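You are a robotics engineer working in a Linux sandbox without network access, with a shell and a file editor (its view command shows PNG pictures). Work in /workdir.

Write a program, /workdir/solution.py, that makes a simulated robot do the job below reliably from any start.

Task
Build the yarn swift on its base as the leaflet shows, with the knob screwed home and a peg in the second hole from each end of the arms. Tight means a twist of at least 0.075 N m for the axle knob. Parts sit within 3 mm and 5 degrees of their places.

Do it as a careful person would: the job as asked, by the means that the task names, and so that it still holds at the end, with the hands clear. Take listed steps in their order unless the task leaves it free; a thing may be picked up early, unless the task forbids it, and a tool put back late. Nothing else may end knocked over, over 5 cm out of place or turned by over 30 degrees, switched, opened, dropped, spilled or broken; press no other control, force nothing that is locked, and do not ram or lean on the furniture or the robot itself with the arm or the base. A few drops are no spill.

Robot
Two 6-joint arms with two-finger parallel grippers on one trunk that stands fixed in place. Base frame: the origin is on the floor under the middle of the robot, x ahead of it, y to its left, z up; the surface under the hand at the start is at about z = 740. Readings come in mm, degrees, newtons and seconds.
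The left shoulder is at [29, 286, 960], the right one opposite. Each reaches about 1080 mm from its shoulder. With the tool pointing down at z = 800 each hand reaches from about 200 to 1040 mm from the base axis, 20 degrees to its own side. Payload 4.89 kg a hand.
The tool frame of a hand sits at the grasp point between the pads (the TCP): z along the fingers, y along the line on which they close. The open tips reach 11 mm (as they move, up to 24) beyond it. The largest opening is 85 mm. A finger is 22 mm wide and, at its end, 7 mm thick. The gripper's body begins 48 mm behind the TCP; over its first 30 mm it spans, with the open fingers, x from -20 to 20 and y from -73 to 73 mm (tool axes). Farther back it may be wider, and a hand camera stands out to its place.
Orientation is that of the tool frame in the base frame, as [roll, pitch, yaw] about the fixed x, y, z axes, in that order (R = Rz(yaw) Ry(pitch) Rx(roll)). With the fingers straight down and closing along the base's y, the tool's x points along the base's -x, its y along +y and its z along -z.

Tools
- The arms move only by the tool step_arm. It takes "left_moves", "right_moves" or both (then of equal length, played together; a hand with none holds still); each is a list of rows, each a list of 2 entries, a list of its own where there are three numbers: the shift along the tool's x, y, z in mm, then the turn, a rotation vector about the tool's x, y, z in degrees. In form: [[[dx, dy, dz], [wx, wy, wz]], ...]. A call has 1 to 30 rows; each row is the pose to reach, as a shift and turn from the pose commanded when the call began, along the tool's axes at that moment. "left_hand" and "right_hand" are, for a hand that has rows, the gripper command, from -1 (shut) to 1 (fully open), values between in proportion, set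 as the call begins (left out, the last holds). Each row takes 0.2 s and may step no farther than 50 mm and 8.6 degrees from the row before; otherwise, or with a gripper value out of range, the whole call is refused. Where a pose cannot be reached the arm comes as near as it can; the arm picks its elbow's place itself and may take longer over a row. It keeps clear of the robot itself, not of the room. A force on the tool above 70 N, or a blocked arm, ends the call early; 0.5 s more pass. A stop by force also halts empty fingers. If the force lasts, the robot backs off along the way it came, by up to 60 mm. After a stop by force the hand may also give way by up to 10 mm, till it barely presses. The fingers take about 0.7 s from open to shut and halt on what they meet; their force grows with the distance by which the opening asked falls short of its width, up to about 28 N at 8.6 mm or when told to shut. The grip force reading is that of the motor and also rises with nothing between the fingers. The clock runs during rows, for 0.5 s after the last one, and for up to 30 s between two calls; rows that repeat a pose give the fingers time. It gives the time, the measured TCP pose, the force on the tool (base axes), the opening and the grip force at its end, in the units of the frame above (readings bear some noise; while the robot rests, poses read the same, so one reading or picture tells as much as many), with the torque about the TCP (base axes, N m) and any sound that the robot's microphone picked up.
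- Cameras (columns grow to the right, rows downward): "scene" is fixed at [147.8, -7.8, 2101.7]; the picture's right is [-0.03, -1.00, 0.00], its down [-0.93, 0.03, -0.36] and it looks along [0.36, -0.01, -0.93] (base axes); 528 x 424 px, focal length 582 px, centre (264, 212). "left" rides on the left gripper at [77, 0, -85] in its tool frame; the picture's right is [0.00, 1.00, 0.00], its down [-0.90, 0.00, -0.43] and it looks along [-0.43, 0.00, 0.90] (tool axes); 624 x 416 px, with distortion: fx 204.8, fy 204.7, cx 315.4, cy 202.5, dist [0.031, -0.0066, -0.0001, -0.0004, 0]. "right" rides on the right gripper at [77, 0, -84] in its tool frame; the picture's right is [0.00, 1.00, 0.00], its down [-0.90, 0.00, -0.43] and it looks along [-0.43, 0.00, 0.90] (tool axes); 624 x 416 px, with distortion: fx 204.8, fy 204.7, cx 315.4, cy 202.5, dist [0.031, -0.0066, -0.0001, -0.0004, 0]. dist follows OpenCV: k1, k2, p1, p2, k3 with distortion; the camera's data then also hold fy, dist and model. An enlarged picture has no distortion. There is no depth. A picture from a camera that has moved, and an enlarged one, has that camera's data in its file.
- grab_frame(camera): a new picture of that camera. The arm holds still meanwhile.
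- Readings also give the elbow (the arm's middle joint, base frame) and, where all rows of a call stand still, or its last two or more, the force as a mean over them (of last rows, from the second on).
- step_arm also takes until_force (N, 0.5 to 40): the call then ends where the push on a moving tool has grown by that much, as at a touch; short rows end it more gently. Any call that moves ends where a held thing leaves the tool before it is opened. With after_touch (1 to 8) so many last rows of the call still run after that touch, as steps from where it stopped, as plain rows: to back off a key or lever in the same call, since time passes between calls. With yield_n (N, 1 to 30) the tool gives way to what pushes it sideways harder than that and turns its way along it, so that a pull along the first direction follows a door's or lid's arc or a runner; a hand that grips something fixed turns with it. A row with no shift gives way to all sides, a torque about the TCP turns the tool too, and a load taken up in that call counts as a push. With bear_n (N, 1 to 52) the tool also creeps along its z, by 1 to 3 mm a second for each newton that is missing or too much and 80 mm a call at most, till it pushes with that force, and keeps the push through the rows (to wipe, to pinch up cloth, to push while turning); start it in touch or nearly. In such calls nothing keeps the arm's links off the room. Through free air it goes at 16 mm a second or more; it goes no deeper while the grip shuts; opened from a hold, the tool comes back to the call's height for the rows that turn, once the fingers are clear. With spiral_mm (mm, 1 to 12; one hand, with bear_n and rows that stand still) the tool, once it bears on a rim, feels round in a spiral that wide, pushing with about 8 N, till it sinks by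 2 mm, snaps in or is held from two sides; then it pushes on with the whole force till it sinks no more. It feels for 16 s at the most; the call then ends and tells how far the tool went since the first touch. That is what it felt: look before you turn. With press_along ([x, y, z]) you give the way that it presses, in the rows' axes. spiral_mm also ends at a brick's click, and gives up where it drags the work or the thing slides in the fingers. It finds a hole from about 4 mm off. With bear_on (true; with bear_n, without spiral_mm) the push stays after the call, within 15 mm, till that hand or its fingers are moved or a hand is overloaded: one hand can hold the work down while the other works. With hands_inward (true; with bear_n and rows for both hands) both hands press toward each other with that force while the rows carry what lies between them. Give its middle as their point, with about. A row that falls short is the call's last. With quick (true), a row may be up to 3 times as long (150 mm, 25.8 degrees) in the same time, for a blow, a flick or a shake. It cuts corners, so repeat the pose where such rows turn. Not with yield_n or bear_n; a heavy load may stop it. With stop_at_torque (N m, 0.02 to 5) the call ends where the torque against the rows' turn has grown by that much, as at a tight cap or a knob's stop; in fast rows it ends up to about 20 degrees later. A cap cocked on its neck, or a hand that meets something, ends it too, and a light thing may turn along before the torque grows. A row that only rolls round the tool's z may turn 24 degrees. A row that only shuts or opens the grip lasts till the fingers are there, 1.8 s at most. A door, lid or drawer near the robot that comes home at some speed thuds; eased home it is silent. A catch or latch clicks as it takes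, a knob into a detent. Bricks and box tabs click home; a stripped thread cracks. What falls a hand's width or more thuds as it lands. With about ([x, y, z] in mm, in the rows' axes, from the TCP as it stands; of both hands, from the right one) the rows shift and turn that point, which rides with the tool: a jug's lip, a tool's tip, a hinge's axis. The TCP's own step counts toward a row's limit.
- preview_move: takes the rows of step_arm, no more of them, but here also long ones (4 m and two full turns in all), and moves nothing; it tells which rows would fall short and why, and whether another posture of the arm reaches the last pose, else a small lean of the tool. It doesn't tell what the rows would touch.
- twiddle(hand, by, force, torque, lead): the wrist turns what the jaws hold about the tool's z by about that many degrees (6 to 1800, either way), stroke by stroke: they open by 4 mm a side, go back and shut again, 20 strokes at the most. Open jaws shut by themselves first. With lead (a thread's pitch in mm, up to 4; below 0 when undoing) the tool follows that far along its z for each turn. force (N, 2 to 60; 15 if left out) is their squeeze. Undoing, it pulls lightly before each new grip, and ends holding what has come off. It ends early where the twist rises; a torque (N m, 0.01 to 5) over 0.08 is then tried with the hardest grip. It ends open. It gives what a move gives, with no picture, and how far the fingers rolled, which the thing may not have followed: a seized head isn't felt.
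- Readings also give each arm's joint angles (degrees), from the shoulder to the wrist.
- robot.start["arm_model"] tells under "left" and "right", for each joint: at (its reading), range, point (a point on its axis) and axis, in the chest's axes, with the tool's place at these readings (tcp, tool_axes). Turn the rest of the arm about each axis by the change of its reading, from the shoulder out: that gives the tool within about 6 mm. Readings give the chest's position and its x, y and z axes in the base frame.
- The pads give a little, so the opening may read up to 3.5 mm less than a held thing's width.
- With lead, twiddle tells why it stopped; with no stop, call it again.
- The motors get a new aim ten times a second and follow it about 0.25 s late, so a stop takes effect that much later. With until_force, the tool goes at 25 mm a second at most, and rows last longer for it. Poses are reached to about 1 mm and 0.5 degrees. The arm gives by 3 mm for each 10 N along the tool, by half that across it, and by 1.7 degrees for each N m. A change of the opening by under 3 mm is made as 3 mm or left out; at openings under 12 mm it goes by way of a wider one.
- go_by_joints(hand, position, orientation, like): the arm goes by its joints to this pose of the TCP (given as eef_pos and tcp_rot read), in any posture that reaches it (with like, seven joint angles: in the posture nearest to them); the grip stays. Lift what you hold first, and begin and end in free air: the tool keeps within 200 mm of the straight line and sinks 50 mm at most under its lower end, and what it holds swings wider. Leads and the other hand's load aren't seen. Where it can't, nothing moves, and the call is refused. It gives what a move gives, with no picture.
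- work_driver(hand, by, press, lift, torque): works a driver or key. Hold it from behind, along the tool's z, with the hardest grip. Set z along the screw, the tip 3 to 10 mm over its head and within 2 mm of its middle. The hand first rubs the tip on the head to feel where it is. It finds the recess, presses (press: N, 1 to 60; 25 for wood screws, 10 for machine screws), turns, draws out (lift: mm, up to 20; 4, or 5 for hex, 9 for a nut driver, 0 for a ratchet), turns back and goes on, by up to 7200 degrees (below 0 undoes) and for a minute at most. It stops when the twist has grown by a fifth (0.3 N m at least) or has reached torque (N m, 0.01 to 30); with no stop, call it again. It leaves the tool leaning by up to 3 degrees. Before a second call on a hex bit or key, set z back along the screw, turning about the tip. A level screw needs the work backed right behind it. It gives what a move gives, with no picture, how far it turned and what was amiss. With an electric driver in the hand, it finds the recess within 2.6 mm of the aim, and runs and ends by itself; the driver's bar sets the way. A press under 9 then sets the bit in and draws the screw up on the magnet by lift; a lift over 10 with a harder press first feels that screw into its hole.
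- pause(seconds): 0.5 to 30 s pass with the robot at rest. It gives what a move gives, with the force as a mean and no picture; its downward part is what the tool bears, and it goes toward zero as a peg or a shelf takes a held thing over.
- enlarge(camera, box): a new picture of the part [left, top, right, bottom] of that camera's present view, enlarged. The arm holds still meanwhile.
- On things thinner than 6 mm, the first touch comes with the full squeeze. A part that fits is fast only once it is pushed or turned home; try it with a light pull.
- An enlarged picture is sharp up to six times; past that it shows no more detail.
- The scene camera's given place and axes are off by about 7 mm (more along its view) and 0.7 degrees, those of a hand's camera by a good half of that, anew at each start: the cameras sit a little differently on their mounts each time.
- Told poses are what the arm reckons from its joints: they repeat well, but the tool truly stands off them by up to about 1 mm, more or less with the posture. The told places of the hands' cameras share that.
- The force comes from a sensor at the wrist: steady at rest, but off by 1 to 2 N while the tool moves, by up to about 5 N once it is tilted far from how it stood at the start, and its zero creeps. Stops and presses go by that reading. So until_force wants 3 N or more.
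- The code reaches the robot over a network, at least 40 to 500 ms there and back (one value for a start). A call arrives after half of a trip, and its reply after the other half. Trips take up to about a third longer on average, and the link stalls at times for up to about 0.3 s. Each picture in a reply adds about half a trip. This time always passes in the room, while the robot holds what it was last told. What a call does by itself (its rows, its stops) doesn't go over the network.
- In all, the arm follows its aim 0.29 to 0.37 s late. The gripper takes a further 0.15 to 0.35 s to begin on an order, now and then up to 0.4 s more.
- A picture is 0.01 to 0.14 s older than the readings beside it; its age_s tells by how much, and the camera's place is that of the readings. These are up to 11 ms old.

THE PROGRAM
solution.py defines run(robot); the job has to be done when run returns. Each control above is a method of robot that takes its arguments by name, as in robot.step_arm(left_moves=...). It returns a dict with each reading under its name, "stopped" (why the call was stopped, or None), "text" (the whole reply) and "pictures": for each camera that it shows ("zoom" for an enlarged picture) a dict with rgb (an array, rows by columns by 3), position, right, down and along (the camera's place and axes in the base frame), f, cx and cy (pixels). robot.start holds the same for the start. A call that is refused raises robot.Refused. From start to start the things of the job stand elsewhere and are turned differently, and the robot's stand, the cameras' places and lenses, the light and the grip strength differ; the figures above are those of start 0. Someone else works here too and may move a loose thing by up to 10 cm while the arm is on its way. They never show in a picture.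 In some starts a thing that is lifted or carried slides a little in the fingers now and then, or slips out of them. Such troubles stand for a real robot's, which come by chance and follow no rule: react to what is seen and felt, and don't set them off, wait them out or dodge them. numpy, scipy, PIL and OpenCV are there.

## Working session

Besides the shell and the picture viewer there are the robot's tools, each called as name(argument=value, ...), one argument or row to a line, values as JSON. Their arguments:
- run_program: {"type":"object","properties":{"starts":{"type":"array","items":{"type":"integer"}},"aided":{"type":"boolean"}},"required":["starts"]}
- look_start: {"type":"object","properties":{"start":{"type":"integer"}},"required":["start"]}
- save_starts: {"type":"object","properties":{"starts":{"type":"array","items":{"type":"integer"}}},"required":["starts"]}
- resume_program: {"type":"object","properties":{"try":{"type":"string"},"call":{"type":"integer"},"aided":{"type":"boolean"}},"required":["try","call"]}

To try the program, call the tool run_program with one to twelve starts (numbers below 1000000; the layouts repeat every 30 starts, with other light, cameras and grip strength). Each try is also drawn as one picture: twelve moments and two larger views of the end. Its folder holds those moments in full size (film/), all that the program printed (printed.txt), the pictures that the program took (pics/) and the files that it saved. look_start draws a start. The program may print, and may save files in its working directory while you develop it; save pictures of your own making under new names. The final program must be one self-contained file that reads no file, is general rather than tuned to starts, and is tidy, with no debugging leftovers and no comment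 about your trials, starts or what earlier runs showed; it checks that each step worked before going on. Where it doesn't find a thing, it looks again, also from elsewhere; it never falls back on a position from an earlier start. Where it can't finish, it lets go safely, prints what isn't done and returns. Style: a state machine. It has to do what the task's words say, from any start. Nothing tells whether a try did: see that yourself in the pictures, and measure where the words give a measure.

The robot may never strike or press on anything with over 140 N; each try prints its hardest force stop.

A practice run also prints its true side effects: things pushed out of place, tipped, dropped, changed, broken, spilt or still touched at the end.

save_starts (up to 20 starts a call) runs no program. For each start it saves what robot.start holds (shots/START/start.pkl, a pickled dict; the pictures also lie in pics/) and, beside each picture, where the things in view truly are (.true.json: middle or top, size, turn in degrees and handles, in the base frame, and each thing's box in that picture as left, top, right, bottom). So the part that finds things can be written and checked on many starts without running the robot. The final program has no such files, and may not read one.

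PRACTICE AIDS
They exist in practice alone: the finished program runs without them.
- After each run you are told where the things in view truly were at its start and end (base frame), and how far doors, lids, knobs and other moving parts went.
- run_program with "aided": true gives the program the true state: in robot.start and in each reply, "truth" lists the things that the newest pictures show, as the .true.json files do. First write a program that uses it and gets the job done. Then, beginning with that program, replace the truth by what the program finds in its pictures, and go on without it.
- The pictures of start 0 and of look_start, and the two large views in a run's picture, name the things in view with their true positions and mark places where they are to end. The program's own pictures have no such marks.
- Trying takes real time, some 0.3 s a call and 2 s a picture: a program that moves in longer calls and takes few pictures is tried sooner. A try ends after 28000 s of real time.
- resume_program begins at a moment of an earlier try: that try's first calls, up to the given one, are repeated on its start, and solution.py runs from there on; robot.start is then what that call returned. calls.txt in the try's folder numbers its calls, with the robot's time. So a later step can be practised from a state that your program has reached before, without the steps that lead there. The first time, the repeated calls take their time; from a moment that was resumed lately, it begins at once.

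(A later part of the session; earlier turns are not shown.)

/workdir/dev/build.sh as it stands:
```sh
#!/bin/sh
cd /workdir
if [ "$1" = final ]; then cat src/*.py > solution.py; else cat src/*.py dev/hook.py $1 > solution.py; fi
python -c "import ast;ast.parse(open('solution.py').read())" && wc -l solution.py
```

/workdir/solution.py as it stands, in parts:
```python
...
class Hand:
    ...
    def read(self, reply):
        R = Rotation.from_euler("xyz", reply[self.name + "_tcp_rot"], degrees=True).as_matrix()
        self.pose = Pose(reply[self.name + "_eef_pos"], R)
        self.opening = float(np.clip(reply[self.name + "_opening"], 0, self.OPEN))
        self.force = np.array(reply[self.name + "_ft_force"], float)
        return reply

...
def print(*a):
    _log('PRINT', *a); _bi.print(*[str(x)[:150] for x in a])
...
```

```bash
cd /workdir && cat src/e_world.py dev/hook.py
```

```text
# ---------------------------------------------------------------- the table and what is on it

COUNTS = {"arm tray": 1, "fittings tray": 1, "foot": 1, "arm": 2, "hub": 1, "knob": 1, "rest": 4, "peg": 4}
PEG_SOCKETS = [Pose([115, y, 59]) for y in (-69, -23, 23, 69)]
BARS = ("base", "foot", "arm")
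ARM_MIDDLE = lap_bar(44, 32, 20, 33, 1, [(0, 4.5, 1)])


class Thing:
    def __init__(self, kind, pose):
        self.kind, self.shape, self.pose = kind, SHAPES[kind], pose
        self.inspected = False

    @property
    def skin(self):
        return self.pose(self.shape.skin)


def overlap(a, b):
    """How deep two things reach into each other."""
    return -min(a.shape.distance(a.pose.local(b.skin)).min(), b.shape.distance(b.pose.local(a.skin)).min())


def equivalents(kind, pose):
    """The poses in which a thing of the kind fills the same space."""
    if kind in BARS:
        return [pose, Pose(pose.p, pose.R @ turn(Z, 180))]
    axes = [pose.axis] + [-pose.axis] * (kind in ("hub", "rest"))
    level = turn(Z, bearing(pose.axis))
    return [Pose(pose.p, swing(Z, axis) @ level @ turn(Z, yaw)) for axis in axes if axis[2] > -0.7 or len(axes) == 1
            for yaw in range(0, 360, 15)]


def levelled(pose):
    """The pose with its steepest axis made plumb."""
    axis = pose.R[:, np.abs(pose.R[2]).argmax()]
    return Pose(pose.p, swing(axis, Z * np.sign(axis[2])) @ pose.R)


def fit_resting(views, kind, guess, reach, others=()):
    """Fits a thing that rests somewhere: level, unless the views speak for a tilt."""
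    shape = SHAPES[kind]
    fit = fit_pose(views, shape, guess, [reach] * 3 + [8, 8, 6], reach, others)
    if angle_between(fit.pose.R[2], levelled(fit.pose).R[2]) < 9:
        level = fit_pose(views, shape, levelled(fit.pose), [3, 3, 3, 0.2, 0.2, 3], 2.5, others)
        fit = level if level.score > fit.score - 0.025 else fit
    return fit


def fit_either_way_up(views, guess, reach, others=()):
    """Fits an arm; only its middle tells which way the notch opens."""
    fits = [fit_resting(views, "arm", pose, reach, others) for pose in (guess, guess @ Pose(R=OVERTURNED))]
    return max(fits, key=lambda fit: fit.score + fit_pose(views, ARM_MIDDLE, fit.pose, [0.2] * 6, 1.0, others).score)


def fit_thing(views, kind, guess, reach, others=()):
    return fit_either_way_up(views, guess, reach, others) if kind == "arm" else fit_resting(views, kind, guess, reach, others)


class Grip:
    """A way to hold a part: the tool's pose in the part's frame, the part's width and how much it is disliked."""

    def __init__(self, tool, width, cost=0.0):
        self.tool, self.width, self.cost = tool, width, cost


def tip_grip(point, width, cost, tilt, edge, face=UPRIGHT):
    """The grip that has the point between the finger tips, by edge off their middle."""
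    R = tool_down(0, tilt)
    return Grip(Pose(R=face.T) @ Pose(np.array(point) - R @ [edge, 0, finger_reach(width)], R), width, cost)


def bar_grips(width, height, depth, offset, faces):
    """Beside the middle, so that the axle passes the palm; best with the bore on the camera's side."""
    return [tip_grip([side * x, 0, height / 2 - depth + abs(tilt) / 12], width,
                     (x - offset) / 20 + (side < 0) * 0.6 + abs(tilt) / 25, tilt, -6 * np.sign(tilt), face)
            for face in faces for side in (1, -1) for x in (offset, offset + 15, offset + 35) for tilt in (0, -20, 20)]


def round_grips(width, z, tilts, lying_z):
    """At the height z from above, or across the middle of a part that lies on its side."""
    above = [tip_grip([0, 0, z + abs(tilt) / 12], width, cost, tilt, -6 * np.sign(tilt)) for tilt, cost in tilts]
    return above + [tip_grip([0, 0, lying_z], width, 3, tilt, 4 * np.sign(tilt)) for tilt in (-45, 45, -135, 135)]


GRIPS = {
    "foot": bar_grips(45, 24, 18, 42, [UPRIGHT]),
    "arm": bar_grips(32, 20, 16, 40, [UPRIGHT, OVERTURNED]),
    "hub": round_grips(48, -4.5, [(0, 0), (-25, 0.8)], -6),
    "knob": round_grips(32, -4, [(0, 0)], -3),
    "peg": round_grips(14, 30, [(0, 0), (-20, 0.6), (-35, 1.0), (-48, 1.4)], 30),
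    "rest": round_grips(38, -4, [(30, 0), (-30, 0.3), (42, 0.6), (-42, 0.9)], -4),
}


class World:
    """The things found so far, and the room that they leave to the hands."""

    def __init__(self):
        self.things, self.table, self.back = [], TABLE, np.inf

    def of_kind(self, kind):
        return [thing for thing in self.things if thing.kind == kind]

    def near(self, point, *but):
        """Shapes and poses of the things that may hide something at the point."""
        return [(t.shape, t.pose) for t in self.things if t not in but and norm(t.pose.p - point) < 330]

    def gap(self, points, but=()):
        """The least room around the points. The table and the trays may be passed closer than other things,
        and the space behind the base, where the leaflet leans back, counts as taken."""
        least = min(4 * (points[:, 2].min() - self.table), (self.back + 0.45 * (points[:, 2] - self.table) - points[:, 0]).min())
        for thing in self.things:
            if thing not in but:
                skin = thing.skin
                close = ((points > skin.min(axis=0) - 25) & (points < skin.max(axis=0) + 25)).all(axis=1)
                if close.any():
                    distance = thing.shape.distance(thing.pose.local(points[close])).min()
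                    least = min(least, distance * (4 if "tray" in thing.kind else 1))
        return least

    def room(self, hand, tool):
        """The least room around the hand and its load with the tool at a pose."""
        points = tool(gripper_shape(round(hand.opening)).skin)
        if hand.load:
            points = np.concatenate([points, (tool @ hand.hold)(hand.load.shape.skin)])
        return self.gap(points, [hand.load])

    def stand(self, hand, poses, grip, part, rise=60.0, margin=14.0):
        """For a part at any of the poses: the best place for the tool, as (cost, tool, opening around the part).
        The arm must reach it, and the place that much higher, with a margin."""
        ranked = []
        for pose in poses:
            tool = pose @ grip.tool
            lean = angle_between(tool.axis, -Z)
            if lean < 66 - 0.7 * margin and hand.reaches(tool, margin) and hand.reaches(tool.moved(rise * Z), margin):
                slack, roll = hand.posture(tool.moved(rise * Z))
                ranked.append(((roll / 160) ** 2 + lean / 60 + max(0, 50 - slack) / 30, tool))
        best = (np.inf, None, None)
        for cost, tool in sorted(ranked, key=lambda option: option[0]):
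            for spare, penalty in ((18, 0), (9, 0.8)):
                if cost + penalty < best[0]:
                    opening = min(round(grip.width + spare), 85)
                    points = np.concatenate([tool(gripper_shape(opening).skin), tool(gripper_shape(round(grip.width)).skin),
                                             tool.moved(-35 * tool.axis)(gripper_shape(opening).skin)])
                    gap = self.gap(points, [part])
                    total = cost + penalty + max(0, 9 - gap) / 4
                    if gap > margin / 9 and total < best[0]:
                        best = (total, tool, opening)
        return best

    def free_spots(self, part, lie, near):
        """Poses in which the part could be laid down between the trays' far ends, nearest first."""
        corners = np.concatenate([thing.skin for thing in self.things if thing.kind in ("base", "arm tray", "fittings tray")])
        low, high = corners.min(axis=0), corners.max(axis=0)
        height = self.table + 8 - (part.shape.skin @ lie.T)[:, 2].min()
        places = [np.array([x, y, height]) for x in np.arange(low[0], high[0], 30) for y in np.arange(low[1], high[1], 30)]
        for place in sorted(places, key=lambda place: norm(place - near)):
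            for yaw in (0,) if lie is UPRIGHT and part.kind not in BARS else (0, 90, 180, 270):
                pose = Pose(place, turn(Z, yaw) @ lie)
                points = pose(part.shape.skin) + 10 * Z
                if (points.min(axis=0) > low)[:2].all() and self.gap(points, [part]) > 27:
                    yield pose

    def detect(self, views, kind, lies, floor, extra=()):
        """Things of the kind that the views show, as (quality, thing)."""
        found = []
        for guess in [*guesses(views[0], kind, lies, floor, COUNTS[kind] + 2), *extra]:
            fit = fit_thing(views, kind, guess, 5)
            colour = colour_match(views, kind, fit.pose, ())
            quality = fit.score * (1 + colour) / 2
            if quality > 0.38 and colour > 0.35 and fit.points > 30:
                found.append((quality, Thing(kind, fit.pose)))
        return found

    def admit(self, found):
        """Takes in the best of the detected things as long as some of their kind are missing."""
        for _, thing in sorted(found, key=lambda item: -item[0]):
            rivals = [t for t in self.things if ("tray" in t.kind) == ("tray" in thing.kind)]
            if len(self.of_kind(thing.kind)) < COUNTS[thing.kind] and not any(self.clash(thing, t) for t in rivals):
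                self.things.append(thing)

    @staticmethod
    def clash(a, b):
        if a.kind == b.kind and norm(a.pose.p - b.pose.p) < 12:
            return True
        if {a.kind, b.kind} in ({"peg", "arm"}, {"peg", "rest"}) or (b.kind == "base" and norm((a.pose.p - b.pose.p)[:2]) < 4):
            return a.kind == "foot" and abs(wrap(a.pose.yaw - b.pose.yaw, 180)) < 20 and a.pose.p[2] < b.pose.p[2] + 12
        return overlap(a, b) > (2.5 if "tray" in a.kind else 4.5)

    def take_stock(self, view_sets, kinds, fallen=False, floor=6.0):
        """Looks through sets of views for things of the kinds; trays come first, as one of them holds the pegs."""
        for kind in kinds:
            lies = USUAL_LIES[kind] + FALLEN_LIES.get(kind, []) * fallen
            sockets = [tray.pose @ socket for tray in self.of_kind("fittings tray") for socket in PEG_SOCKETS] * (kind == "peg")
            height = self.table + (0 if "tray" in kind else floor)
            self.admit([item for views in view_sets for item in self.detect(views, kind, lies, height, sockets)])


# ======================= dev hook (not part of the final program)
import pickle as _pk, time as _tm, traceback as _tb, builtins as _bi
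np.set_printoptions(precision=2, suppress=True, linewidth=200)
_VERB = False; _LOG = []; _SHOTS = []; _ST = dict(calls=0, truth={}, state='', clock=0, job=None)
_N = {'cross foot':'foot','swift hub':'hub','swift arm':'arm','skein peg':'peg','yarn rest':'rest','axle knob':'knob','swift base':'base','arm board':'arm tray','fittings board':'fittings tray'}
def _log(*a): _LOG.append('[%d %.0fs] ' % (_ST['calls'], _ST['clock']) + ' '.join(str(x) for x in a))
def _ps(p): return '%s y%.1f ax%s%s' % (p.p, p.yaw, np.round(np.degrees(p.axis[:2]), 1), 'v' if p.axis[2] < 0 else '')
def _tr(kind, p):
    c = [t for t in _ST['truth'].get(kind, [])]
    if not c: return ''
    t = min(c, key=lambda t: norm(np.array(t['centre']) - p))
    return 'T%s y%s t%s' % (np.round(p - np.array(t['centre']) + (34 * Z if kind == 'base' else 0), 1), t['yaw'], t['tilt'])
class _Robot:
    def __init__(s, r): s.r = r; s.start = r.start; s.Refused = r.Refused
    def __getattr__(s, name):
        f = getattr(s.r, name)
        def g(**kw):
            _ST['calls'] += 1
            try: r = f(**kw)
            except Exception as e:
                _log('REFUSED', name, e); raise
            _ST['clock'] = r.get('clock', _ST['clock'])
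            if r.get('truth'):
                d = {}
                for t in r['truth']: d.setdefault(_N.get(t['name']), []).append(t)
                _ST['truth'].update(d)
            h = kw.get('hand') or kw.get('camera') or ('left' if 'left_moves' in kw else 'right' if 'right_moves' in kw else _ST['job'].hand.name)
            extra = [l for l in r['text'].split('\n') if l and not l.startswith(('left', 'right', 'chest', 'clock', 'stopped', 'picture'))] if name not in ('enlarge', 'grab_frame') else []
            if r['stopped'] or extra or any(k in kw for k in ('until_force', 'bear_n')):
                _log('  .', name, {k: v for k, v in kw.items() if 'moves' not in k}, r[h + '_eef_pos'], 'F', r[h + '_ft_force'], 'T', r[h + '_wrist_torque'], 'op', r[h + '_opening'], (r['stopped'] or '')[:60], extra or '')
            if name in ('enlarge', 'grab_frame'):
                H = [x for x in _ST['job'].hands if x.name == h][0]
                pic = dict(r['pictures']['zoom' if name == 'enlarge' else h])
                pic['jpg'] = cv2.imencode('.jpg', pic.pop('rgb'), [1, 97, cv2.IMWRITE_JPEG_SAMPLING_FACTOR, cv2.IMWRITE_JPEG_SAMPLING_FACTOR_444])[1]
                tp = camera_pose(pic) @ H.eye.inv()
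                if _VERB: _log('    pic creep', tp.p - H.pose.p, 'vs aim', tp.p - H.aim.p, turn_of(tp.R @ H.aim.R.T))
                pic.update(pose=(tp.p, tp.R), opening=H.opening, hand=h, tag='%s/%s' % (_ST['job'].step_name, _ST['state']), truth=r.get('truth'),
                           mount=(H.mount.p, H.mount.R), world=[(t.kind, t.pose.p, t.pose.R) for t in _ST['job'].world.things], hold=H.load and (H.load.kind, H.hold.p, H.hold.R))
                _SHOTS.append(pic)
            return r
        return g
def _wrap(cls, name, after=None, state=False):
    if not hasattr(cls, name): return
    f = getattr(cls, name)
    def g(s, *a, **k):
        if state: _ST['state'] = name; _log('==', s.step_name, name, s.hand.name, 'pic', len(_SHOTS))
        old = after and after(s, a, None, None)
        r = f(s, *a, **k)
        if after: after(s, a, r, old or True)
        return r
    g.__name__ = name
    setattr(cls, name, g)
_FITS = []
_fp = fit_pose
def fit_pose(*a, **k):
    f = _fp(*a, **k); _FITS.append(f); return f
def _refit(s, a, r, old):
    if old is None: _FITS.clear(); return a[0].pose
    f = ([f for f in _FITS if f.pose is a[0].pose] or [max(_FITS, key=lambda f: f.score)])[0]
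    _log('  refit', a[0].kind, r, 's%.2f n%d' % (f.score, f.points), [round(x.score, 2) for x in _FITS] if len(_FITS) > 1 else '', _ps(f.pose), 'd', f.pose.p - old.p, _tr(a[0].kind, f.pose.p))
def _hold(s, a, r, old):
    if old is None: _FITS.clear(); return s.hand.hold
    h = s.hand; f = max(_FITS[1:] or _FITS, key=lambda f: f.score); w = h.pose.inv() @ f.pose
    _log('  hold s%.2f/%.2f' % (_FITS[0].score, f.score), h.hold.p, 'd', h.hold.p - old.p, turn_of(h.hold.R @ old.R.T), 'alt', w.p - old.p, turn_of(w.R @ old.R.T), _tr(h.load.kind, (h.pose @ h.hold).p))
def _cal(s, a, r, old):
    if old is None: _FITS.clear(); return
    _log('  calibrate', r, [round(f.score, 2) for f in _FITS], _ps(a[0].pose), s.hand.mount.p, turn_of(s.hand.mount.R))
def _plan(s, a, r, old):
    if old is not None and r and _ST['state'] == 'inspect': _log('  plan', r[0].name, r[1].kind, _ps(r[1].pose), 'grip', GRIPS[r[1].kind].index(r[2]))
def _stock(s, a, r, old):
    if old is None: return [list(s.things)]
    _log('  stock', list(a[1]) if len(a[1]) < 3 else 'all', '; '.join('%s %s' % (t.kind, _ps(t.pose)) for t in s.things if t not in old[0]))
def _settle(s, a, r, old):
    if old is None: return [_ST['calls']]
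    _log('  settle x%d' % (_ST['calls'] - old[0]), 'goal', a[0].p, 'miss', s.pose.p - a[0].p, turn_of(s.pose.R @ a[0].R.T), 'slack/roll', np.array(s.posture(s.pose)))
_wrap(Job, 'refit', _refit); _wrap(Job, 'measure_hold', _hold); _wrap(Job, 'calibrate', _cal); _wrap(Job, 'plan', _plan); _wrap(Job, 'plan_relay', _plan); _wrap(World, 'take_stock', _stock); _wrap(Hand, 'settle_at', _settle)
for _n in 'survey choose inspect search grasp align insert screw release check recover finish give_up set_down turn_arms review hand_over remeasure reach_knob'.split(): _wrap(Job, _n, state=True)
def print(*a):
    _log('PRINT', *a); _bi.print(*[str(x)[:150] for x in a])
def run(robot):
    t = _tm.time(); job = _ST['job'] = Job(_Robot(robot))
    try:
        if '_custom' in globals(): _custom(job)
        else: job.run()
    except Exception: _log(_tb.format_exc()); _bi.print(_tb.format_exc()[-600:])
    finally:
        _log('real %.0f s cpu %.0f s pics %d' % (_tm.time() - t, _tm.process_time(), len(_SHOTS)))
        open('log.txt', 'w').write('\n'.join(_LOG) + '\n'); _pk.dump(_SHOTS, open('shots.pkl', 'wb'))
```

```bash
cd /workdir && cat src/f_job.py
```

```text
# ---------------------------------------------------------------- the job

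STEPS = ([("cross foot", "foot"), ("hub", "hub"), ("lower arm", "arm"), ("upper arm", "arm"), ("knob", "knob")]
         + [(f"peg {n}", "peg") for n in range(1, 5)] + [(f"yarn rest {n}", "rest") for n in range(1, 5)])
FOOT, HUB, LOWER_ARM, UPPER_ARM, KNOB, FIRST_PEG, FIRST_REST, DONE = 0, 1, 2, 3, 4, 5, 9, 13
ARM_ANGLE = 45.0
PEG_HOLE = ARM_HOLES[-2]
KNOB_TWIST, KNOB_PITCH, KNOB_TRAVEL = 0.12, 1.25, 9.0
SEEN = 0.42
GUIDE_SPREAD = {"base": [3, 3, 1.5, 0.2, 0.2, 2], "arm": [3, 3, 1.5, 0.7, 0.7, 2], "peg": [3, 3, 1, 1.5, 1.5, 1]}


class Job:
    """The state machine. Each state is a method that returns the next one."""

    def __init__(self, robot):
        self.robot = robot
        self.hands = [Hand(robot, "left"), Hand(robot, "right")]
        self.hand = self.hands[0]
        self.world = World()
        self.base = self.part = self.grip = self.tool = None
        self.built, self.holes = {}, []
        self.surveyed = self.relay = False
        self.rounds = collections.Counter()

    def run(self):
        state = self.survey
        while state:
            self.rounds[self.step, state.__name__] += 1
            if self.rounds[self.step, state.__name__] > 14 and state != self.give_up:
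                state = self.give_up
            try:
                state = state()
            except (Trouble, self.robot.Refused) as trouble:
                print(f"{self.step_name}: {trouble}")
                state = self.recover if state != self.give_up else None

    @property
    def step(self):
        return next(step for step in range(DONE + 1) if step not in self.built)

    @property
    def step_name(self):
        return STEPS[self.step][0] if self.step < DONE else "last look"

    # ------------------------------------------------------------ moving and looking

    def use(self, hand):
        if hand is not self.hand:
            self.travel(self.hand.home)
            self.hand = hand

    def nearest_hand(self, point):
        return min(self.hands, key=lambda hand: norm(point - hand.shoulder))

    def travel(self, goal, opening=None):
        """Takes the working hand to the goal, as high over the things on the way as is needed."""
        hand, start = self.hand, self.hand.aim
        best = (-np.inf, None)
        for height in np.arange(min(start.p[2], goal.p[2], 1139), 1140, 15):
            way = hand.way(*(pose.moved(max(height - pose.p[2], 0) * Z) for pose in (start, goal)))
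            if best[1] and any(hand.posture(pose)[0] < 2 for pose in way):
                break
            room = min(self.world.room(hand, pose) for pose in way)
            if room > best[0]:
                best = (room, way)
            if room > 14:
                break
        if best[0] < 2:
            raise Trouble("there is no free way for the hand")
        way = best[1]
        rise = [way[0]] * 2 if way[0].p[2] > start.p[2] + 1 else []
        sink = [way[-1]] * 2 if way[-1].p[2] > goal.p[2] + 1 else []
        hand.move([*rise, *way[1:-1], *sink, goal], opening=opening)

    def view_from(self, point, distance, asides=(-16, 16), rolls=(0, 45, -45, 90, -90, 135, -135), leans=(0, 18, 36)):
        """Poses with a view of the point that the working hand can take."""
        hand = self.hand
        now = hand.posture(hand.aim)[1]
        for farther, lean, roll in itertools.product((0, 50, 110, 180), leans, sorted(rolls, key=lambda r: abs(r - now))):
            poses = [hand.viewpoint(point, distance + farther, lean, roll, aside) for aside in asides]
            if all(hand.reaches(pose, 12) and self.world.room(hand, pose) > 20 for pose in poses):
                return sorted(poses, key=lambda pose: norm(pose.p - hand.aim.p))
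        return []

    def look(self, poses, points):
        views = []
        for pose in poses:
            self.travel(pose)
            views.append(self.hand.photo(points))
        if not views:
            raise Trouble("there is no place to look from")
        return views

    def look_at(self, thing):
        skin = thing.skin - thing.pose.p
        return self.look(self.view_from(thing.pose.p, 165 + 0.3 * norm(np.ptp(skin, axis=0))), thing.pose.p + 1.15 * skin)

    def look_around(self, point):
        """Two wide views of the table round a point."""
        point = point * FLAT + (self.world.table + 20) * Z
        poses = self.view_from(point, 350, (-12, 12), rolls=(0,))
        return self.look(poses, point + np.array([[x, y, 0] for x in (-210, 210) for y in (-210, 210)]))

    def refit(self, thing, views, spread=None, reach=4.0, guesses=()):
        """Measures a thing anew in the views, within a spread if it is known how it rests. Tells whether it is there."""
        riders = self.riders(thing)
        others = self.world.near(thing.pose.p, thing, self.hand.load)
        fits = [fit_thing(views, thing.kind, guess, reach, others) if spread is None else
                fit_pose(views, thing.shape, guess, spread, reach, others) for guess in (thing.pose, *guesses)]
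        fit = max(fits, key=lambda fit: fit.score * (fit.points > 20))
        if fit.score < SEEN or fit.points <= 20:
            return False
        middle = fit.pose.p if thing is self.base else self.base.pose.p
        shift = Pose(middle, turn(Z, fit.pose.yaw - thing.pose.yaw)) @ Pose(-self.base.pose.p)
        for rider in riders:
            rider.pose = shift @ rider.pose
        thing.pose = fit.pose
        return True

    def riders(self, thing):
        """The built parts that move when the thing does."""
        if thing is self.base:
            return list(self.built.values())
        if thing.kind == "arm" and thing in self.built.values():
            return [part for part in self.built.values() if part.kind in ("arm", "peg", "rest") and part is not thing]
        return []

    def find_again(self, thing, views, floor, period):
        """Measures a built bar that may have moved far; of headings that look alike it keeps the nearest."""
        found = [Pose(guess.p, turn(Z, wrap(guess.yaw - thing.pose.yaw, period)) @ levelled(thing.pose).R)
                 for guess in guesses(views[0], thing.kind, [(UPRIGHT, 180)], self.world.table + floor, 3)]
        if thing is not self.base:
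            found = [Pose(thing.pose.p, pose.R) for pose in found]
        spread = np.array(GUIDE_SPREAD[thing.kind]) * [2, 2, 1, 1, 1, 1]
        return self.refit(thing, views, spread, 6, found) and self.refit(thing, views, spread)

    def measure_hold(self):
        """Measures where the load sits in the fingers; it may have slid."""
        hand, shape = self.hand, self.hand.load.shape
        near = shape.skin[np.linalg.norm(hand.hold(shape.skin), axis=1) < 125]
        view = hand.photo((hand.pose @ hand.hold)(1.25 * near))
        view.blockers.pop()
        pads = hand.pose @ Pose((finger_reach(hand.opening) - 10) * Z)
        believed = hand.pose @ hand.hold
        steady = fit_pose([view], shape, believed, [0.4, 1, 0.5, 0.4, 0.4, 0.4], 2.0, frame=pads)
        sideways, spread = (0, -7, 7), [5, 1.5, 5, 1, 8, 1]
        if hand.load.kind == "peg":
            # Its outline hardly tells how far a peg is from the camera, so it keeps its place across the pads.
            pads, sideways, spread = Pose(pads.p, believed.R), (0,), [0.4, 1, 6, 1, 8, 1]
            pads.R = swing(hand.pose.axis, -believed.axis) @ hand.pose.R
        slides = [pads @ Pose([x, 0, z], turn(Y, pitch)) for x in sideways for z in (0, -5, 5, 10) for pitch in (0, -7, 7)]
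        slid = max((fit_pose([view], shape, slide @ pads.inv() @ believed, spread, 4.0, frame=slide) for slide in slides),
                   key=lambda fit: fit.score)
        fit = slid if slid.score > steady.score + 0.025 else steady
        if fit.score < SEEN:
            raise Trouble("the part is not seen where it should be in the fingers")
        hand.hold = hand.pose.inv() @ fit.pose

    # ------------------------------------------------------------ where the parts go

    def seat(self, step):
        """The pose in which the part of a step ends, the thing that guides it there, and how far it slides on that."""
        base = Pose(self.base.pose(70 * Z) - 70 * Z, turn(Z, self.base.pose.yaw))
        if step >= FIRST_REST:
            peg = self.built[step - 4]
            return peg.pose @ Pose(-32 * Z), peg, 95
        if step >= FIRST_PEG:
            arm, x = self.holes[step - FIRST_PEG]
            return Pose(arm.pose(x * X) + 49 * Z), arm, 17
        if step == UPPER_ARM:
            return Pose(base(57 * Z), turn(Z, self.built[LOWER_ARM].pose.yaw + 90) @ OVERTURNED), self.base, 33
        height, yaw, slide = {FOOT: (0, 90, 92), HUB: (29.5, 0, 68), LOWER_ARM: (57, ARM_ANGLE, 33), KNOB: (78, 0, 12)}[step]
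        return base @ Pose(height * Z, turn(Z, yaw)), self.base, slide

    def loose(self, kind):
        return [thing for thing in self.world.of_kind(kind) if thing not in self.built.values()]

    def plan(self, hands, parts):
        """The best (hand, part, grip) to take one of the parts straight to the present step's seat, or None."""
        seat, _, slide = self.seat(self.step)
        kind = parts[0].kind
        least, best = np.inf, None
        for hand, grip in itertools.product(hands, GRIPS[kind][:1] if kind == "knob" else GRIPS[kind]):
            if grip.cost < least:
                put = grip.cost + self.world.stand(hand, equivalents(kind, seat), grip, parts[0], slide + 22)[0]
                for part in parts:
                    cost = put + norm(part.pose.p - hand.shoulder) / 300
                    if cost < least:
                        cost += self.world.stand(hand, equivalents(kind, part.pose), grip, part)[0]
                        if cost < least:
                            least, best = cost, (hand, part, grip)
        return best

    def plan_relay(self, hands, part):
        """A (hand, part, grip) to take a part to a spot from which it is easier to go on, or None."""
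        options = [(grip.cost + self.world.stand(hand, equivalents(part.kind, part.pose), grip, part)[0], hand, grip)
                   for hand in hands for grip in GRIPS[part.kind]]
        for cost, hand, grip in sorted(options, key=lambda option: option[0])[:8]:
            if cost < np.inf and self.relay_spot(hand, part, grip, 14):
                return hand, part, grip
        return None

    def relay_spot(self, hand, part, grip, margin):
        """A pose of the tool that lays the part down where a hand can take it to its seat, or at least on its side."""
        seat, before = self.seat(self.step)[0], part.pose
        upright = [] if part.kind == "peg" else [OVERTURNED if self.step == UPPER_ARM else UPRIGHT]
        near = (seat.p + before.p) / 2
        try:
            for lie in upright + [LYING] * (part.kind in ("peg", "knob")):
                for part.pose in itertools.islice(self.world.free_spots(part, lie, near), 0, 120, 2):
                    tool = self.world.stand(hand, equivalents(part.kind, part.pose), grip, part, margin=margin)[1]
                    if tool and (lie is LYING and part.kind == "knob" or self.plan(self.hands, [part])):
                        return tool
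            return None
        finally:
            part.pose = before

    def tool_at_seat(self):
        """Where the tool is when the load, as it is held, is seated; close to the pose chosen before, if there is one."""
        hand = self.hand
        seat, _, slide = self.seat(self.step)
        grip, poses = Grip(hand.hold.inv(), self.grip.width), equivalents(self.part.kind, seat)
        if self.tool is None:
            return self.world.stand(hand, poses, grip, self.part, slide + 20, margin=3)[1]
        return min((pose @ grip.tool for pose in poses), key=lambda tool: norm(turn_of(tool.R @ self.tool.R.T)))

    # ------------------------------------------------------------ states: taking stock

    def survey(self):
        """Finds the base, calibrates both cameras on it and takes stock of the table on either side."""
        left, right = self.hands
        self.use(left)
        self.hand = right
        self.travel(right.home, Hand.OPEN)
        self.hand = left
        self.find_base()
        view_sets = [self.look_around(self.base.pose.p + 320 * Y)]
        self.use(right)
        if not self.calibrate(self.base):
            raise Trouble("the second camera does not see the base")
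        view_sets.append(self.look_around(self.base.pose.p - 320 * Y))
        self.world.take_stock(view_sets, COUNTS)
        self.surveyed = True
        return self.choose

    def find_base(self):
        self.world.things.clear()
        for x, y in ((700, 0), (600, 0), (820, 0), (700, 250), (700, -200)):
            views = self.look(self.view_from(np.array([x, y, TABLE]), 380, (0,), rolls=(0,)), None)
            fits = [fit_pose(views, SHAPES["base"], guess, [8, 8, 8, 1, 1, 4], 6)
                    for guess in guesses(views[0], "base", USUAL_LIES["base"], TABLE, 3)]
            for fit in sorted(fits, key=lambda fit: -fit.score)[:2]:
                self.base = Thing("base", fit.pose)
                if fit.score > 0.35 and self.calibrate(self.base):
                    self.world.things.append(self.base)
                    self.world.table, self.world.back = self.base.pose.p[2] - 12, self.base.pose.p[0] + 185
                    return
        raise Trouble("the base is not found")

    def calibrate(self, base):
        """Fits the working hand's camera mount, and with it the base, to views from four sides."""
        mount, point = self.hand.mount, base.pose(20 * Z)
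        sides = (((-80, -50), (0, 18, 36)), ((0,), (0, 18)), ((0,), (30, 42)), ((80, 50), (0, 18, 36)))
        views = self.look([pose for side in sides for pose in self.view_from(point, 270, (0,), *side)], base.skin)
        for reach in (14, 7):
            fit = fit_pose(views, base.shape, base.pose, [12, 12, 3, 0.3, 0.3, 5], reach, calibrate=True)
            if fit.score > 0.52 and len(views) > 2:
                base.pose = fit.pose
                return True
            mount.p, mount.R = np.zeros(3), np.eye(3)
        return False

    def remeasure(self):
        """Measures the swift anew from above: the base may have been moved, and the arms turned."""
        if not self.find_again(self.base, views := self.look_around(self.base.pose.p), 0, 90 if self.built else 180):
            raise Trouble("the base is not seen")
        for step in (UPPER_ARM, LOWER_ARM):
            if step in self.built and not self.find_again(self.built[step], views, 59, 90 if UPPER_ARM in self.built else 180):
                raise Trouble(f"the {STEPS[step][0]} is not seen")
        if self.hand.load:
            return self.align
        return self.review if self.step == DONE else self.choose

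    def search(self):
        """Looks for a missing part, first where it was last known to be, then all over the table."""
        kind = STEPS[self.step][1]
        known = len(self.loose(kind))
        places = [self.part.pose.p] if self.part and self.part.kind == kind else []
        places += [self.base.pose.p + [x, y, 0] for x in (0, -110) for y in (-320, 0, 320, -520, 520)]
        for place in places:
            self.use(self.nearest_hand(place))
            views = self.look_around(place)
            for floor in (6, 26, 79):
                self.world.take_stock([views], ["fittings tray"] * (kind == "peg") + [kind], True, floor)
                if len(self.loose(kind)) > known:
                    return self.choose
        return self.choose if known else self.give_up

    # ------------------------------------------------------------ states: fetching a part

    def choose(self):
        """Picks the part and the hand for the next step."""
        if self.step == DONE:
            return self.remeasure
        if self.step >= FIRST_PEG and not self.holes:
            self.holes = sorted(((self.built[n], x) for n in (LOWER_ARM, UPPER_ARM) for x in (-PEG_HOLE, PEG_HOLE)),
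                                key=lambda hole: -norm(hole[0].pose(hole[1] * X) - self.hands[1].shoulder))
        parts = self.loose(STEPS[self.step][1])
        if not parts:
            return self.search
        plan = self.plan(self.hands, parts)
        for part in parts:
            if plan is None and not part.inspected:
                plan = (self.nearest_hand(part.pose.p), part, None)
        for part in parts:
            plan = plan or self.plan_relay(self.hands, part)
        if plan is None:
            raise Trouble("no grip takes the part to its place")
        hand, self.part, self.grip = plan
        self.use(hand)
        return self.inspect

    def inspect(self):
        """Measures the part from close by and settles on the grip."""
        part = self.part
        views = self.look_at(part)
        if not self.refit(part, views):
            self.world.things.remove(part)
            return self.search
        part.inspected = True
        if part.kind == "knob" and norm((part.pose.p - self.base.pose.p)[:2]) < 4:
            return self.reach_knob
        plan = self.plan([self.hand], [part])
        self.relay = plan is None and self.plan(self.hands, self.loose(part.kind)) is None
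        if self.relay:
            plan = self.plan_relay([self.hand], part)
        if plan is None:
            return self.choose
        self.grip = plan[2]
        return self.grasp

    def enclose(self, tool, opening):
        """Brings the open fingers round the part, after a last look. Tells whether it was still there."""
        hand, part, before = self.hand, self.part, self.part.pose
        self.travel(tool.moved(-45 * tool.axis), opening)
        if not self.refit(part, [hand.photo(part.skin)], [3, 3, 0.3, 0.3, 0.3, 2], 3.0) or norm(part.pose.p - before.p) > 2.5:
            return False
        tool = tool.moved((part.pose(before.local(tool.p)) - tool.p) * FLAT)
        if hand.follow([tool.moved(-35 * tool.axis), tool, tool], 5, until_force=7):
            raise Trouble("the fingers met something on the way down")
        return True

    def shut(self, width):
        self.hand.set_opening(0)
        if abs(self.hand.opening - width) > 4:
            raise Trouble(f"the fingers shut to {self.hand.opening:.0f} mm on a part of {width} mm")

    def grasp(self):
        """Takes the part and lifts it."""
        hand, part, grip = self.hand, self.part, self.grip
        _, tool, opening = self.world.stand(hand, equivalents(part.kind, part.pose), grip, part)
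        if not self.enclose(tool, opening):
            return self.inspect
        self.shut(grip.width)
        hand.load, hand.hold = part, hand.pose.inv() @ part.pose
        hand.hold.p[1] = 0
        on_guide = norm((part.pose.p - self.seat(self.step)[0].p)[:2]) < 5
        hand.move([hand.aim.moved((self.seat(self.step)[2] + 15 if on_guide else 50) * Z)], 10)
        self.measure_hold()
        return self.set_down if self.relay else self.align

    def set_down(self):
        """Lays the load on a free spot, to take it again."""
        hand, part = self.hand, self.part
        tool = self.relay_spot(hand, part, Grip(hand.hold.inv(), self.grip.width), 4)
        if tool is None:
            spot = next(self.world.free_spots(part, levelled(hand.pose @ hand.hold).R, hand.pose.p), None)
            if spot is None:
                raise Trouble("there is no room to lay the part down")
            tool = spot @ hand.hold.inv()
        self.travel(tool.moved(25 * Z))
        hand.follow([tool.moved(-16 * Z)], 4, until_force=4)
        part.pose, part.inspected = hand.pose @ hand.hold, False
        self.let_go()
        return self.choose

    def let_go(self):
        hand = self.hand
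        hand.load = None
        hand.set_opening(min(max(hand.opening + 16, 30), Hand.OPEN))
        hand.move([hand.aim.moved(-45 * hand.aim.axis)], 15)

    # ------------------------------------------------------------ states: setting a part in

    def align(self):
        """Measures the guide from both sides of the load, then holds the load just over it."""
        hand = self.hand
        self.tool = None
        self.tool = self.tool_at_seat()
        if self.tool is None:
            return self.set_down
        seat, guide, slide = self.seat(self.step)
        over = self.tool.moved((slide + 20) * Z)
        sides = [[over.moved(side * far * over.R[:, 1] * FLAT) for far in (45, 20)] for side in (-1, 1)]
        sides = [next((pose for pose in poses if hand.reaches(pose, 3) and self.world.room(hand, pose) > 8), over) for poses in sides]
        cover = guide.skin[np.linalg.norm(guide.skin - seat.p, axis=1) < (170 if guide is self.base else 105)]
        views = self.look(sorted(sides, key=lambda pose: norm(pose.p - hand.aim.p)), cover)
        guides = [guide] + [self.built[LOWER_ARM]] if self.step == UPPER_ARM else [guide]
        if not all(self.refit(thing, views, GUIDE_SPREAD[thing.kind]) for thing in guides):
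            return self.remeasure
        self.travel(self.tool_at_seat().moved((slide + 15) * Z))
        self.measure_hold()
        self.tool = self.tool_at_seat()
        seat = self.seat(self.step)[0]
        hand.settle_at(self.tool.moved((slide + 4) * seat.axis * np.sign(seat.axis[2])))
        return self.insert

    def insert(self):
        """Lowers the part by touch. Where it catches, it is rubbed to and fro under a light load."""
        hand = self.hand
        seat, _, slide = self.seat(self.step)
        up = seat.axis * np.sign(seat.axis[2])
        wanted = KNOB_TRAVEL if self.step == KNOB else 0.0
        line = hand.aim.moved(-(hand.pose.p[2] - self.tool.p[2]) * up)
        rubs, lowest = 0, np.inf
        while rubs < 3:
            hand.follow([line.moved((wanted - 6) * up)], 4, until_force=5)
            if hand.opening < self.grip.width - 5:
                raise Trouble("the part has left the fingers")
            short = hand.pose.p[2] - self.tool.p[2]
            if short < wanted + 1.3:
                return self.screw if self.step == KNOB else self.release
            rubs, lowest = 1 if short < lowest - 2 else rubs + 1, min(short, lowest)
            loaded, stroke = line.moved((short - 0.9) * up), 1.0 + 0.6 * rubs
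            strokes = [loaded.moved(side * stroke * heading(a + 45 * rubs)) for a in (45, 135) for side in (1, -1, 0)]
            hand.follow([loaded, *strokes, loaded], 1.2)
        if lowest < wanted + 3:
            return self.screw if self.step == KNOB else self.release
        raise Trouble(f"the part catches {lowest:.0f} mm over its seat")

    def reach_knob(self):
        """Brings the fingers round a knob that is already on the axle."""
        self.grip = GRIPS["knob"][0]
        _, tool, opening = self.world.stand(self.hand, equivalents("knob", levelled(self.part.pose)), self.grip, self.part, 45, 3)
        if tool is None:
            self.use(self.nearest_hand(self.part.pose.p))
            return self.inspect
        return self.screw if self.enclose(tool, opening) else self.inspect

    def screw(self):
        """Turns the knob until it is tight."""
        hand = self.hand
        hand.load, self.part.pose = None, self.seat(KNOB)[0]
        for _ in range(5):
            reply = hand.read(self.robot.twiddle(hand=hand.name, by=1080, force=15, torque=KNOB_TWIST, lead=KNOB_PITCH))
            hand.aim = hand.pose
            if "torque" in (reply["stopped"] or ""):
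                return self.release
        raise Trouble("the knob does not get tight")

    def release(self):
        self.part.pose = self.seat(self.step)[0]
        self.let_go()
        return self.check

    def seated(self, step, part, views):
        """Whether the views show the part in the place of the step."""
        if not self.refit(part, views):
            return False
        seat = self.seat(step)[0]
        off, lean = part.pose.p - seat.p, angle_between(part.pose.axis, seat.axis)
        if part.kind in ("hub", "rest"):
            lean = min(lean, 180 - lean)
        skew = abs(wrap(part.pose.yaw - seat.yaw, 180)) if part.kind in BARS else 0
        return norm(off[:2]) < 6 and abs(off[2]) < 2 and lean < 4 and skew < 10

    def check(self):
        """Looks whether the part sits where it belongs."""
        step = self.step
        if not self.seated(step, self.part, self.look_at(self.part)):
            raise Trouble("the part is not seen in its place")
        self.built[step] = self.part
        return self.remeasure if step == KNOB else self.choose

    # ------------------------------------------------------------ states: the end, and setbacks

    def review(self):
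        """Turns the arms as the leaflet shows them if they have drifted, and leaves the swift."""
        if abs(self.arm_drift()) > 2.5 and self.rounds[DONE, "turn_arms"] < 3:
            return self.turn_arms
        self.travel(self.hand.home)
        print("The yarn swift is built.")
        return None

    def arm_drift(self):
        return wrap(self.built[LOWER_ARM].pose.yaw - self.base.pose.yaw - ARM_ANGLE, 180)

    def turn_arms(self):
        """Leads one of the pegs round the axle."""
        hand, grip, axle = self.hand, GRIPS["peg"][0], self.base.pose.p
        arc = [Pose(axle, turn(Z, angle)) @ Pose(-axle) for angle in np.linspace(0, -self.arm_drift(), 3 + int(abs(self.arm_drift()) / 3))]
        for self.part in sorted(self.world.of_kind("peg"), key=lambda peg: norm(peg.pose.p - hand.shoulder)):
            if self.part in self.built.values() and self.refit(self.part, self.look_at(self.part)):
                _, tool, opening = self.world.stand(hand, equivalents("peg", self.part.pose), grip, self.part)
                if tool and hand.reaches(arc[-1] @ tool.moved(45 * Z), 5) and self.enclose(tool, opening):
                    self.shut(grip.width)
                    hand.follow([shift @ hand.aim for shift in [*arc, arc[-1]]], 4, until_force=8)
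                    self.let_go()
                    for part in self.riders(self.built[UPPER_ARM]) + [self.built[UPPER_ARM]]:
                        part.pose = arc[-1] @ part.pose
                    break
        return self.remeasure

    def recover(self):
        """Gets the hand clear and goes back to where the trouble can be seen."""
        hand, part = self.hand, self.part
        hand.read(self.robot.pause(seconds=1.5))
        hand.aim = hand.pose
        if hand.load and hand.opening > self.grip.width - 5:
            seat, _, slide = self.seat(self.step)
            depth = seat.p[2] + slide + 15 - (hand.pose @ hand.hold).p[2]
            if depth > 0:
                hand.move([hand.aim.moved(depth * Z)], 6)
            return self.align if self.rounds[self.step, "recover"] % 3 else self.set_down
        lost = hand.load
        if lost:
            lost.pose = hand.pose @ hand.hold
        if hand.pose.p[2] < self.world.table + 200:
            self.let_go()
        hand.load = None
        if not self.surveyed:
            return self.survey
        if lost and norm((lost.pose.p - self.seat(self.step)[0].p)[:2]) < 8 and lost.kind != "knob":
            lost.pose = self.seat(self.step)[0]
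            return self.check
        if lost:
            self.world.things.remove(lost)
            return self.search
        if part:
            part.inspected = False
        return self.remeasure

    def give_up(self):
        """Lays down what is held and takes the hand away."""
        print("Not done: " + (", ".join(STEPS[step][0] for step in range(DONE) if step not in self.built) or "the last look"))
        if self.hand.load:
            self.set_down()
        self.travel(self.hand.home, Hand.OPEN)
        return None


def run(robot):
    Job(robot).run()
```

```bash
cd /workdir && dev/build.sh && python - <<'E'
import ast,builtins
src=open('solution.py').read()
t=ast.parse(src)
names={n.id for n in ast.walk(t) if isinstance(n,ast.Name) and isinstance(n.ctx,ast.Load)}
defs={n.id for n in ast.walk(t) if isinstance(n,ast.Name) and isinstance(n.ctx,ast.Store)}|{n.name for n in ast.walk(t) if isinstance(n,(ast.FunctionDef,ast.ClassDef))}|{a.arg for n in ast.walk(t) if isinstance(n,ast.arguments) for a in n.args+[x for x in (n.vararg,n.kwarg) if x]}|{(a.asname or a.name) for n in ast.walk(t) if isinstance(n,(ast.Import,ast.ImportFrom)) for a in n.names}
print(names-defs-set(dir(builtins)))
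E
```

```text
1533 solution.py
{'e', '_custom', 'trouble'}
```

run_program(
  starts=[5,13,1],
  aided=true,
)

```text
start 5: the program ran to its end; ended at 1058 s after 414 calls; force stops 0; side effects: none; picture: runs/016_start5/film.png
truly, at the start (base frame, mm): cross foot middle [661.0, 308.0, 760.0], turned -4.0 degrees; swift hub middle [556.0, -326.0, 765.0], turned -15.0 degrees; swift arm middle [705.0, 372.0, 758.0], turned -4.0 degrees; swift arm middle [710.0, 435.0, 758.0], turned -4.0 degrees; skein peg middle [773.0, -237.0, 807.0], turned -81.0 degrees; yarn rest middle [637.0, -289.0, 755.0], turned -81.0 degrees; skein peg middle [781.0, -283.0, 807.0], turned -81.0 degrees; yarn rest middle [661.0, -403.0, 755.0], turned 160.0 degrees; skein peg middle [788.0, -328.0, 807.0], turned -81.0 degrees; yarn rest middle [704.0, -278.0, 755.0], turned -81.0 degrees; skein peg middle [795.0, -373.0, 807.0], turned -81.0 degrees; yarn rest middle [733.0, -373.0, 755.0], turned -131.0 degrees; axle knob middle [579.0, -384.0, 758.0], turned -81.0 degrees; fittings board middle [671.0, -324.0, 754.0], turned -81.0 degrees; arm board middle [705.0, 367.0, 746.0], turned -94.0 degrees; swift base middle [702.0, 0.0, 786.0], turned -90.0 degrees
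truly, at the end (base frame, mm): cross foot middle [702.0, 0.0, 752.0], turned 0.0 degrees; swift hub middle [702.0, 0.0, 781.0], turned 20.0 degrees; swift arm middle [701.0, -1.0, 809.0], turned -36.0 degrees; swift arm middle [701.0, 0.0, 809.0], turned 54.0 degrees; skein peg middle [778.0, 105.0, 858.0], turned -3.0 degrees; yarn rest middle [840.0, -69.0, 747.0], turned 82.0 degrees; skein peg middle [625.0, -105.0, 858.0], turned -48.0 degrees; yarn rest middle [661.0, -403.0, 755.0], turned 160.0 degrees; skein peg middle [596.0, 75.0, 858.0], turned -2.0 degrees; yarn rest middle [704.0, -278.0, 755.0], turned -81.0 degrees; skein peg middle [807.0, -77.0, 858.0], turned -63.0 degrees; yarn rest middle [733.0, -373.0, 755.0], turned -131.0 degrees; axle knob middle [702.0, 0.0, 830.0], turned -33.0 degrees
Not done: yarn rest 1, yarn rest 2, yarn rest 3, yarn rest 4

start 13: the program ran to its end; ended at 1294 s after 560 calls; force stops 0; side effects: none; picture: runs/016_start13/film.png
truly, at the start (base frame, mm): cross foot middle [780.0, 333.0, 762.0], turned -6.0 degrees; swift hub middle [664.0, -234.0, 765.0], turned 79.0 degrees; swift arm middle [805.0, 438.0, 758.0], turned 5.0 degrees; swift arm middle [799.0, 500.0, 758.0], turned 5.0 degrees; skein peg middle [878.0, -144.0, 807.0], turned -86.0 degrees; yarn rest middle [707.0, -160.0, 755.0], turned -172.0 degrees; skein peg middle [881.0, -190.0, 807.0], turned -86.0 degrees; yarn rest middle [742.0, -262.0, 755.0], turned -86.0 degrees; skein peg middle [884.0, -236.0, 807.0], turned -86.0 degrees; yarn rest middle [805.0, -178.0, 755.0], turned -86.0 degrees; skein peg middle [887.0, -282.0, 807.0], turned -86.0 degrees; yarn rest middle [807.0, -246.0, 755.0], turned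 85.0 degrees; axle knob middle [658.0, -309.0, 758.0], turned -176.0 degrees; arm board middle [805.0, 433.0, 746.0], turned -85.0 degrees; swift base middle [802.0, 100.0, 786.0], turned -90.0 degrees
truly, at the end (base frame, mm): cross foot middle [803.0, 103.0, 752.0], turned -4.0 degrees; swift hub middle [802.0, 103.0, 781.0], turned 103.0 degrees; swift arm middle [803.0, 103.0, 809.0], turned -44.0 degrees; swift arm middle [803.0, 103.0, 809.0], turned 46.0 degrees; skein peg middle [893.0, 196.0, 858.0], turned -28.0 degrees; yarn rest middle [893.0, 196.0, 826.0], turned -106.0 degrees; skein peg middle [713.0, 10.0, 858.0], turned -55.0 degrees; yarn rest middle [895.0, 13.0, 826.0], turned -68.0 degrees; skein peg middle [709.0, 193.0, 858.0], turned -58.0 degrees; yarn rest middle [726.0, -43.0, 747.0], turned -97.0 degrees; skein peg middle [896.0, 13.0, 858.0], turned -55.0 degrees; yarn rest middle [710.0, 193.0, 826.0], turned 87.0 degrees; axle knob middle [803.0, 103.0, 830.0], turned 51.0 degrees
hub: the part catches 55 mm over its seat
yarn rest 4: the right hand was stopped: stopped in row 7 (right hand): the held thing left the tool; the commanded pose is now the measured one
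Not done: yarn rest 4

start 1: the program ran to its end; ended at 979 s after 423 calls; force stops 0; side effects: none; picture: runs/016_start1/film.png
truly, at the start (base frame, mm): cross foot middle [676.0, 167.0, 760.0], turned -171.0 degrees; swift hub middle [535.0, -372.0, 765.0], turned -154.0 degrees; swift arm middle [652.0, 225.0, 758.0], turned 5.0 degrees; swift arm middle [646.0, 288.0, 758.0], turned 5.0 degrees; skein peg middle [723.0, -273.0, 807.0], turned -75.0 degrees; yarn rest middle [593.0, -339.0, 755.0], turned -75.0 degrees; skein peg middle [735.0, -317.0, 807.0], turned -75.0 degrees; yarn rest middle [606.0, -445.0, 755.0], turned -89.0 degrees; skein peg middle [748.0, -362.0, 807.0], turned -75.0 degrees; yarn rest middle [641.0, -303.0, 755.0], turned -153.0 degrees; skein peg middle [760.0, -406.0, 807.0], turned -75.0 degrees; yarn rest middle [684.0, -378.0, 755.0], turned 21.0 degrees; axle knob middle [546.0, -440.0, 758.0], turned -75.0 degrees; fittings board middle [631.0, -370.0, 754.0], turned -75.0 degrees; arm board middle [652.0, 220.0, 746.0], turned -85.0 degrees; swift base middle [652.0, -50.0, 786.0], turned -90.0 degrees
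truly, at the end (base frame, mm): cross foot middle [652.0, -50.0, 752.0], turned 170.0 degrees; swift hub middle [652.0, -50.0, 781.0], turned 179.0 degrees; swift arm middle [652.0, -50.0, 809.0], turned -53.0 degrees; swift arm middle [652.0, -50.0, 809.0], turned 37.0 degrees; skein peg middle [756.0, 28.0, 858.0], turned -64.0 degrees; yarn rest middle [694.0, -213.0, 747.0], turned -154.0 degrees; skein peg middle [730.0, -154.0, 858.0], turned -62.0 degrees; yarn rest middle [606.0, -445.0, 755.0], turned -89.0 degrees; skein peg middle [575.0, 54.0, 858.0], turned -20.0 degrees; yarn rest middle [641.0, -303.0, 755.0], turned -153.0 degrees; skein peg middle [548.0, -128.0, 858.0], turned -41.0 degrees; yarn rest middle [684.0, -378.0, 755.0], turned 21.0 degrees; axle knob middle [652.0, -50.0, 830.0], turned -36.0 degrees; fittings board middle [631.0, -370.0, 754.0], turned -75.0 degrees
Not done: yarn rest 1, yarn rest 2, yarn rest 3, yarn rest 4
```

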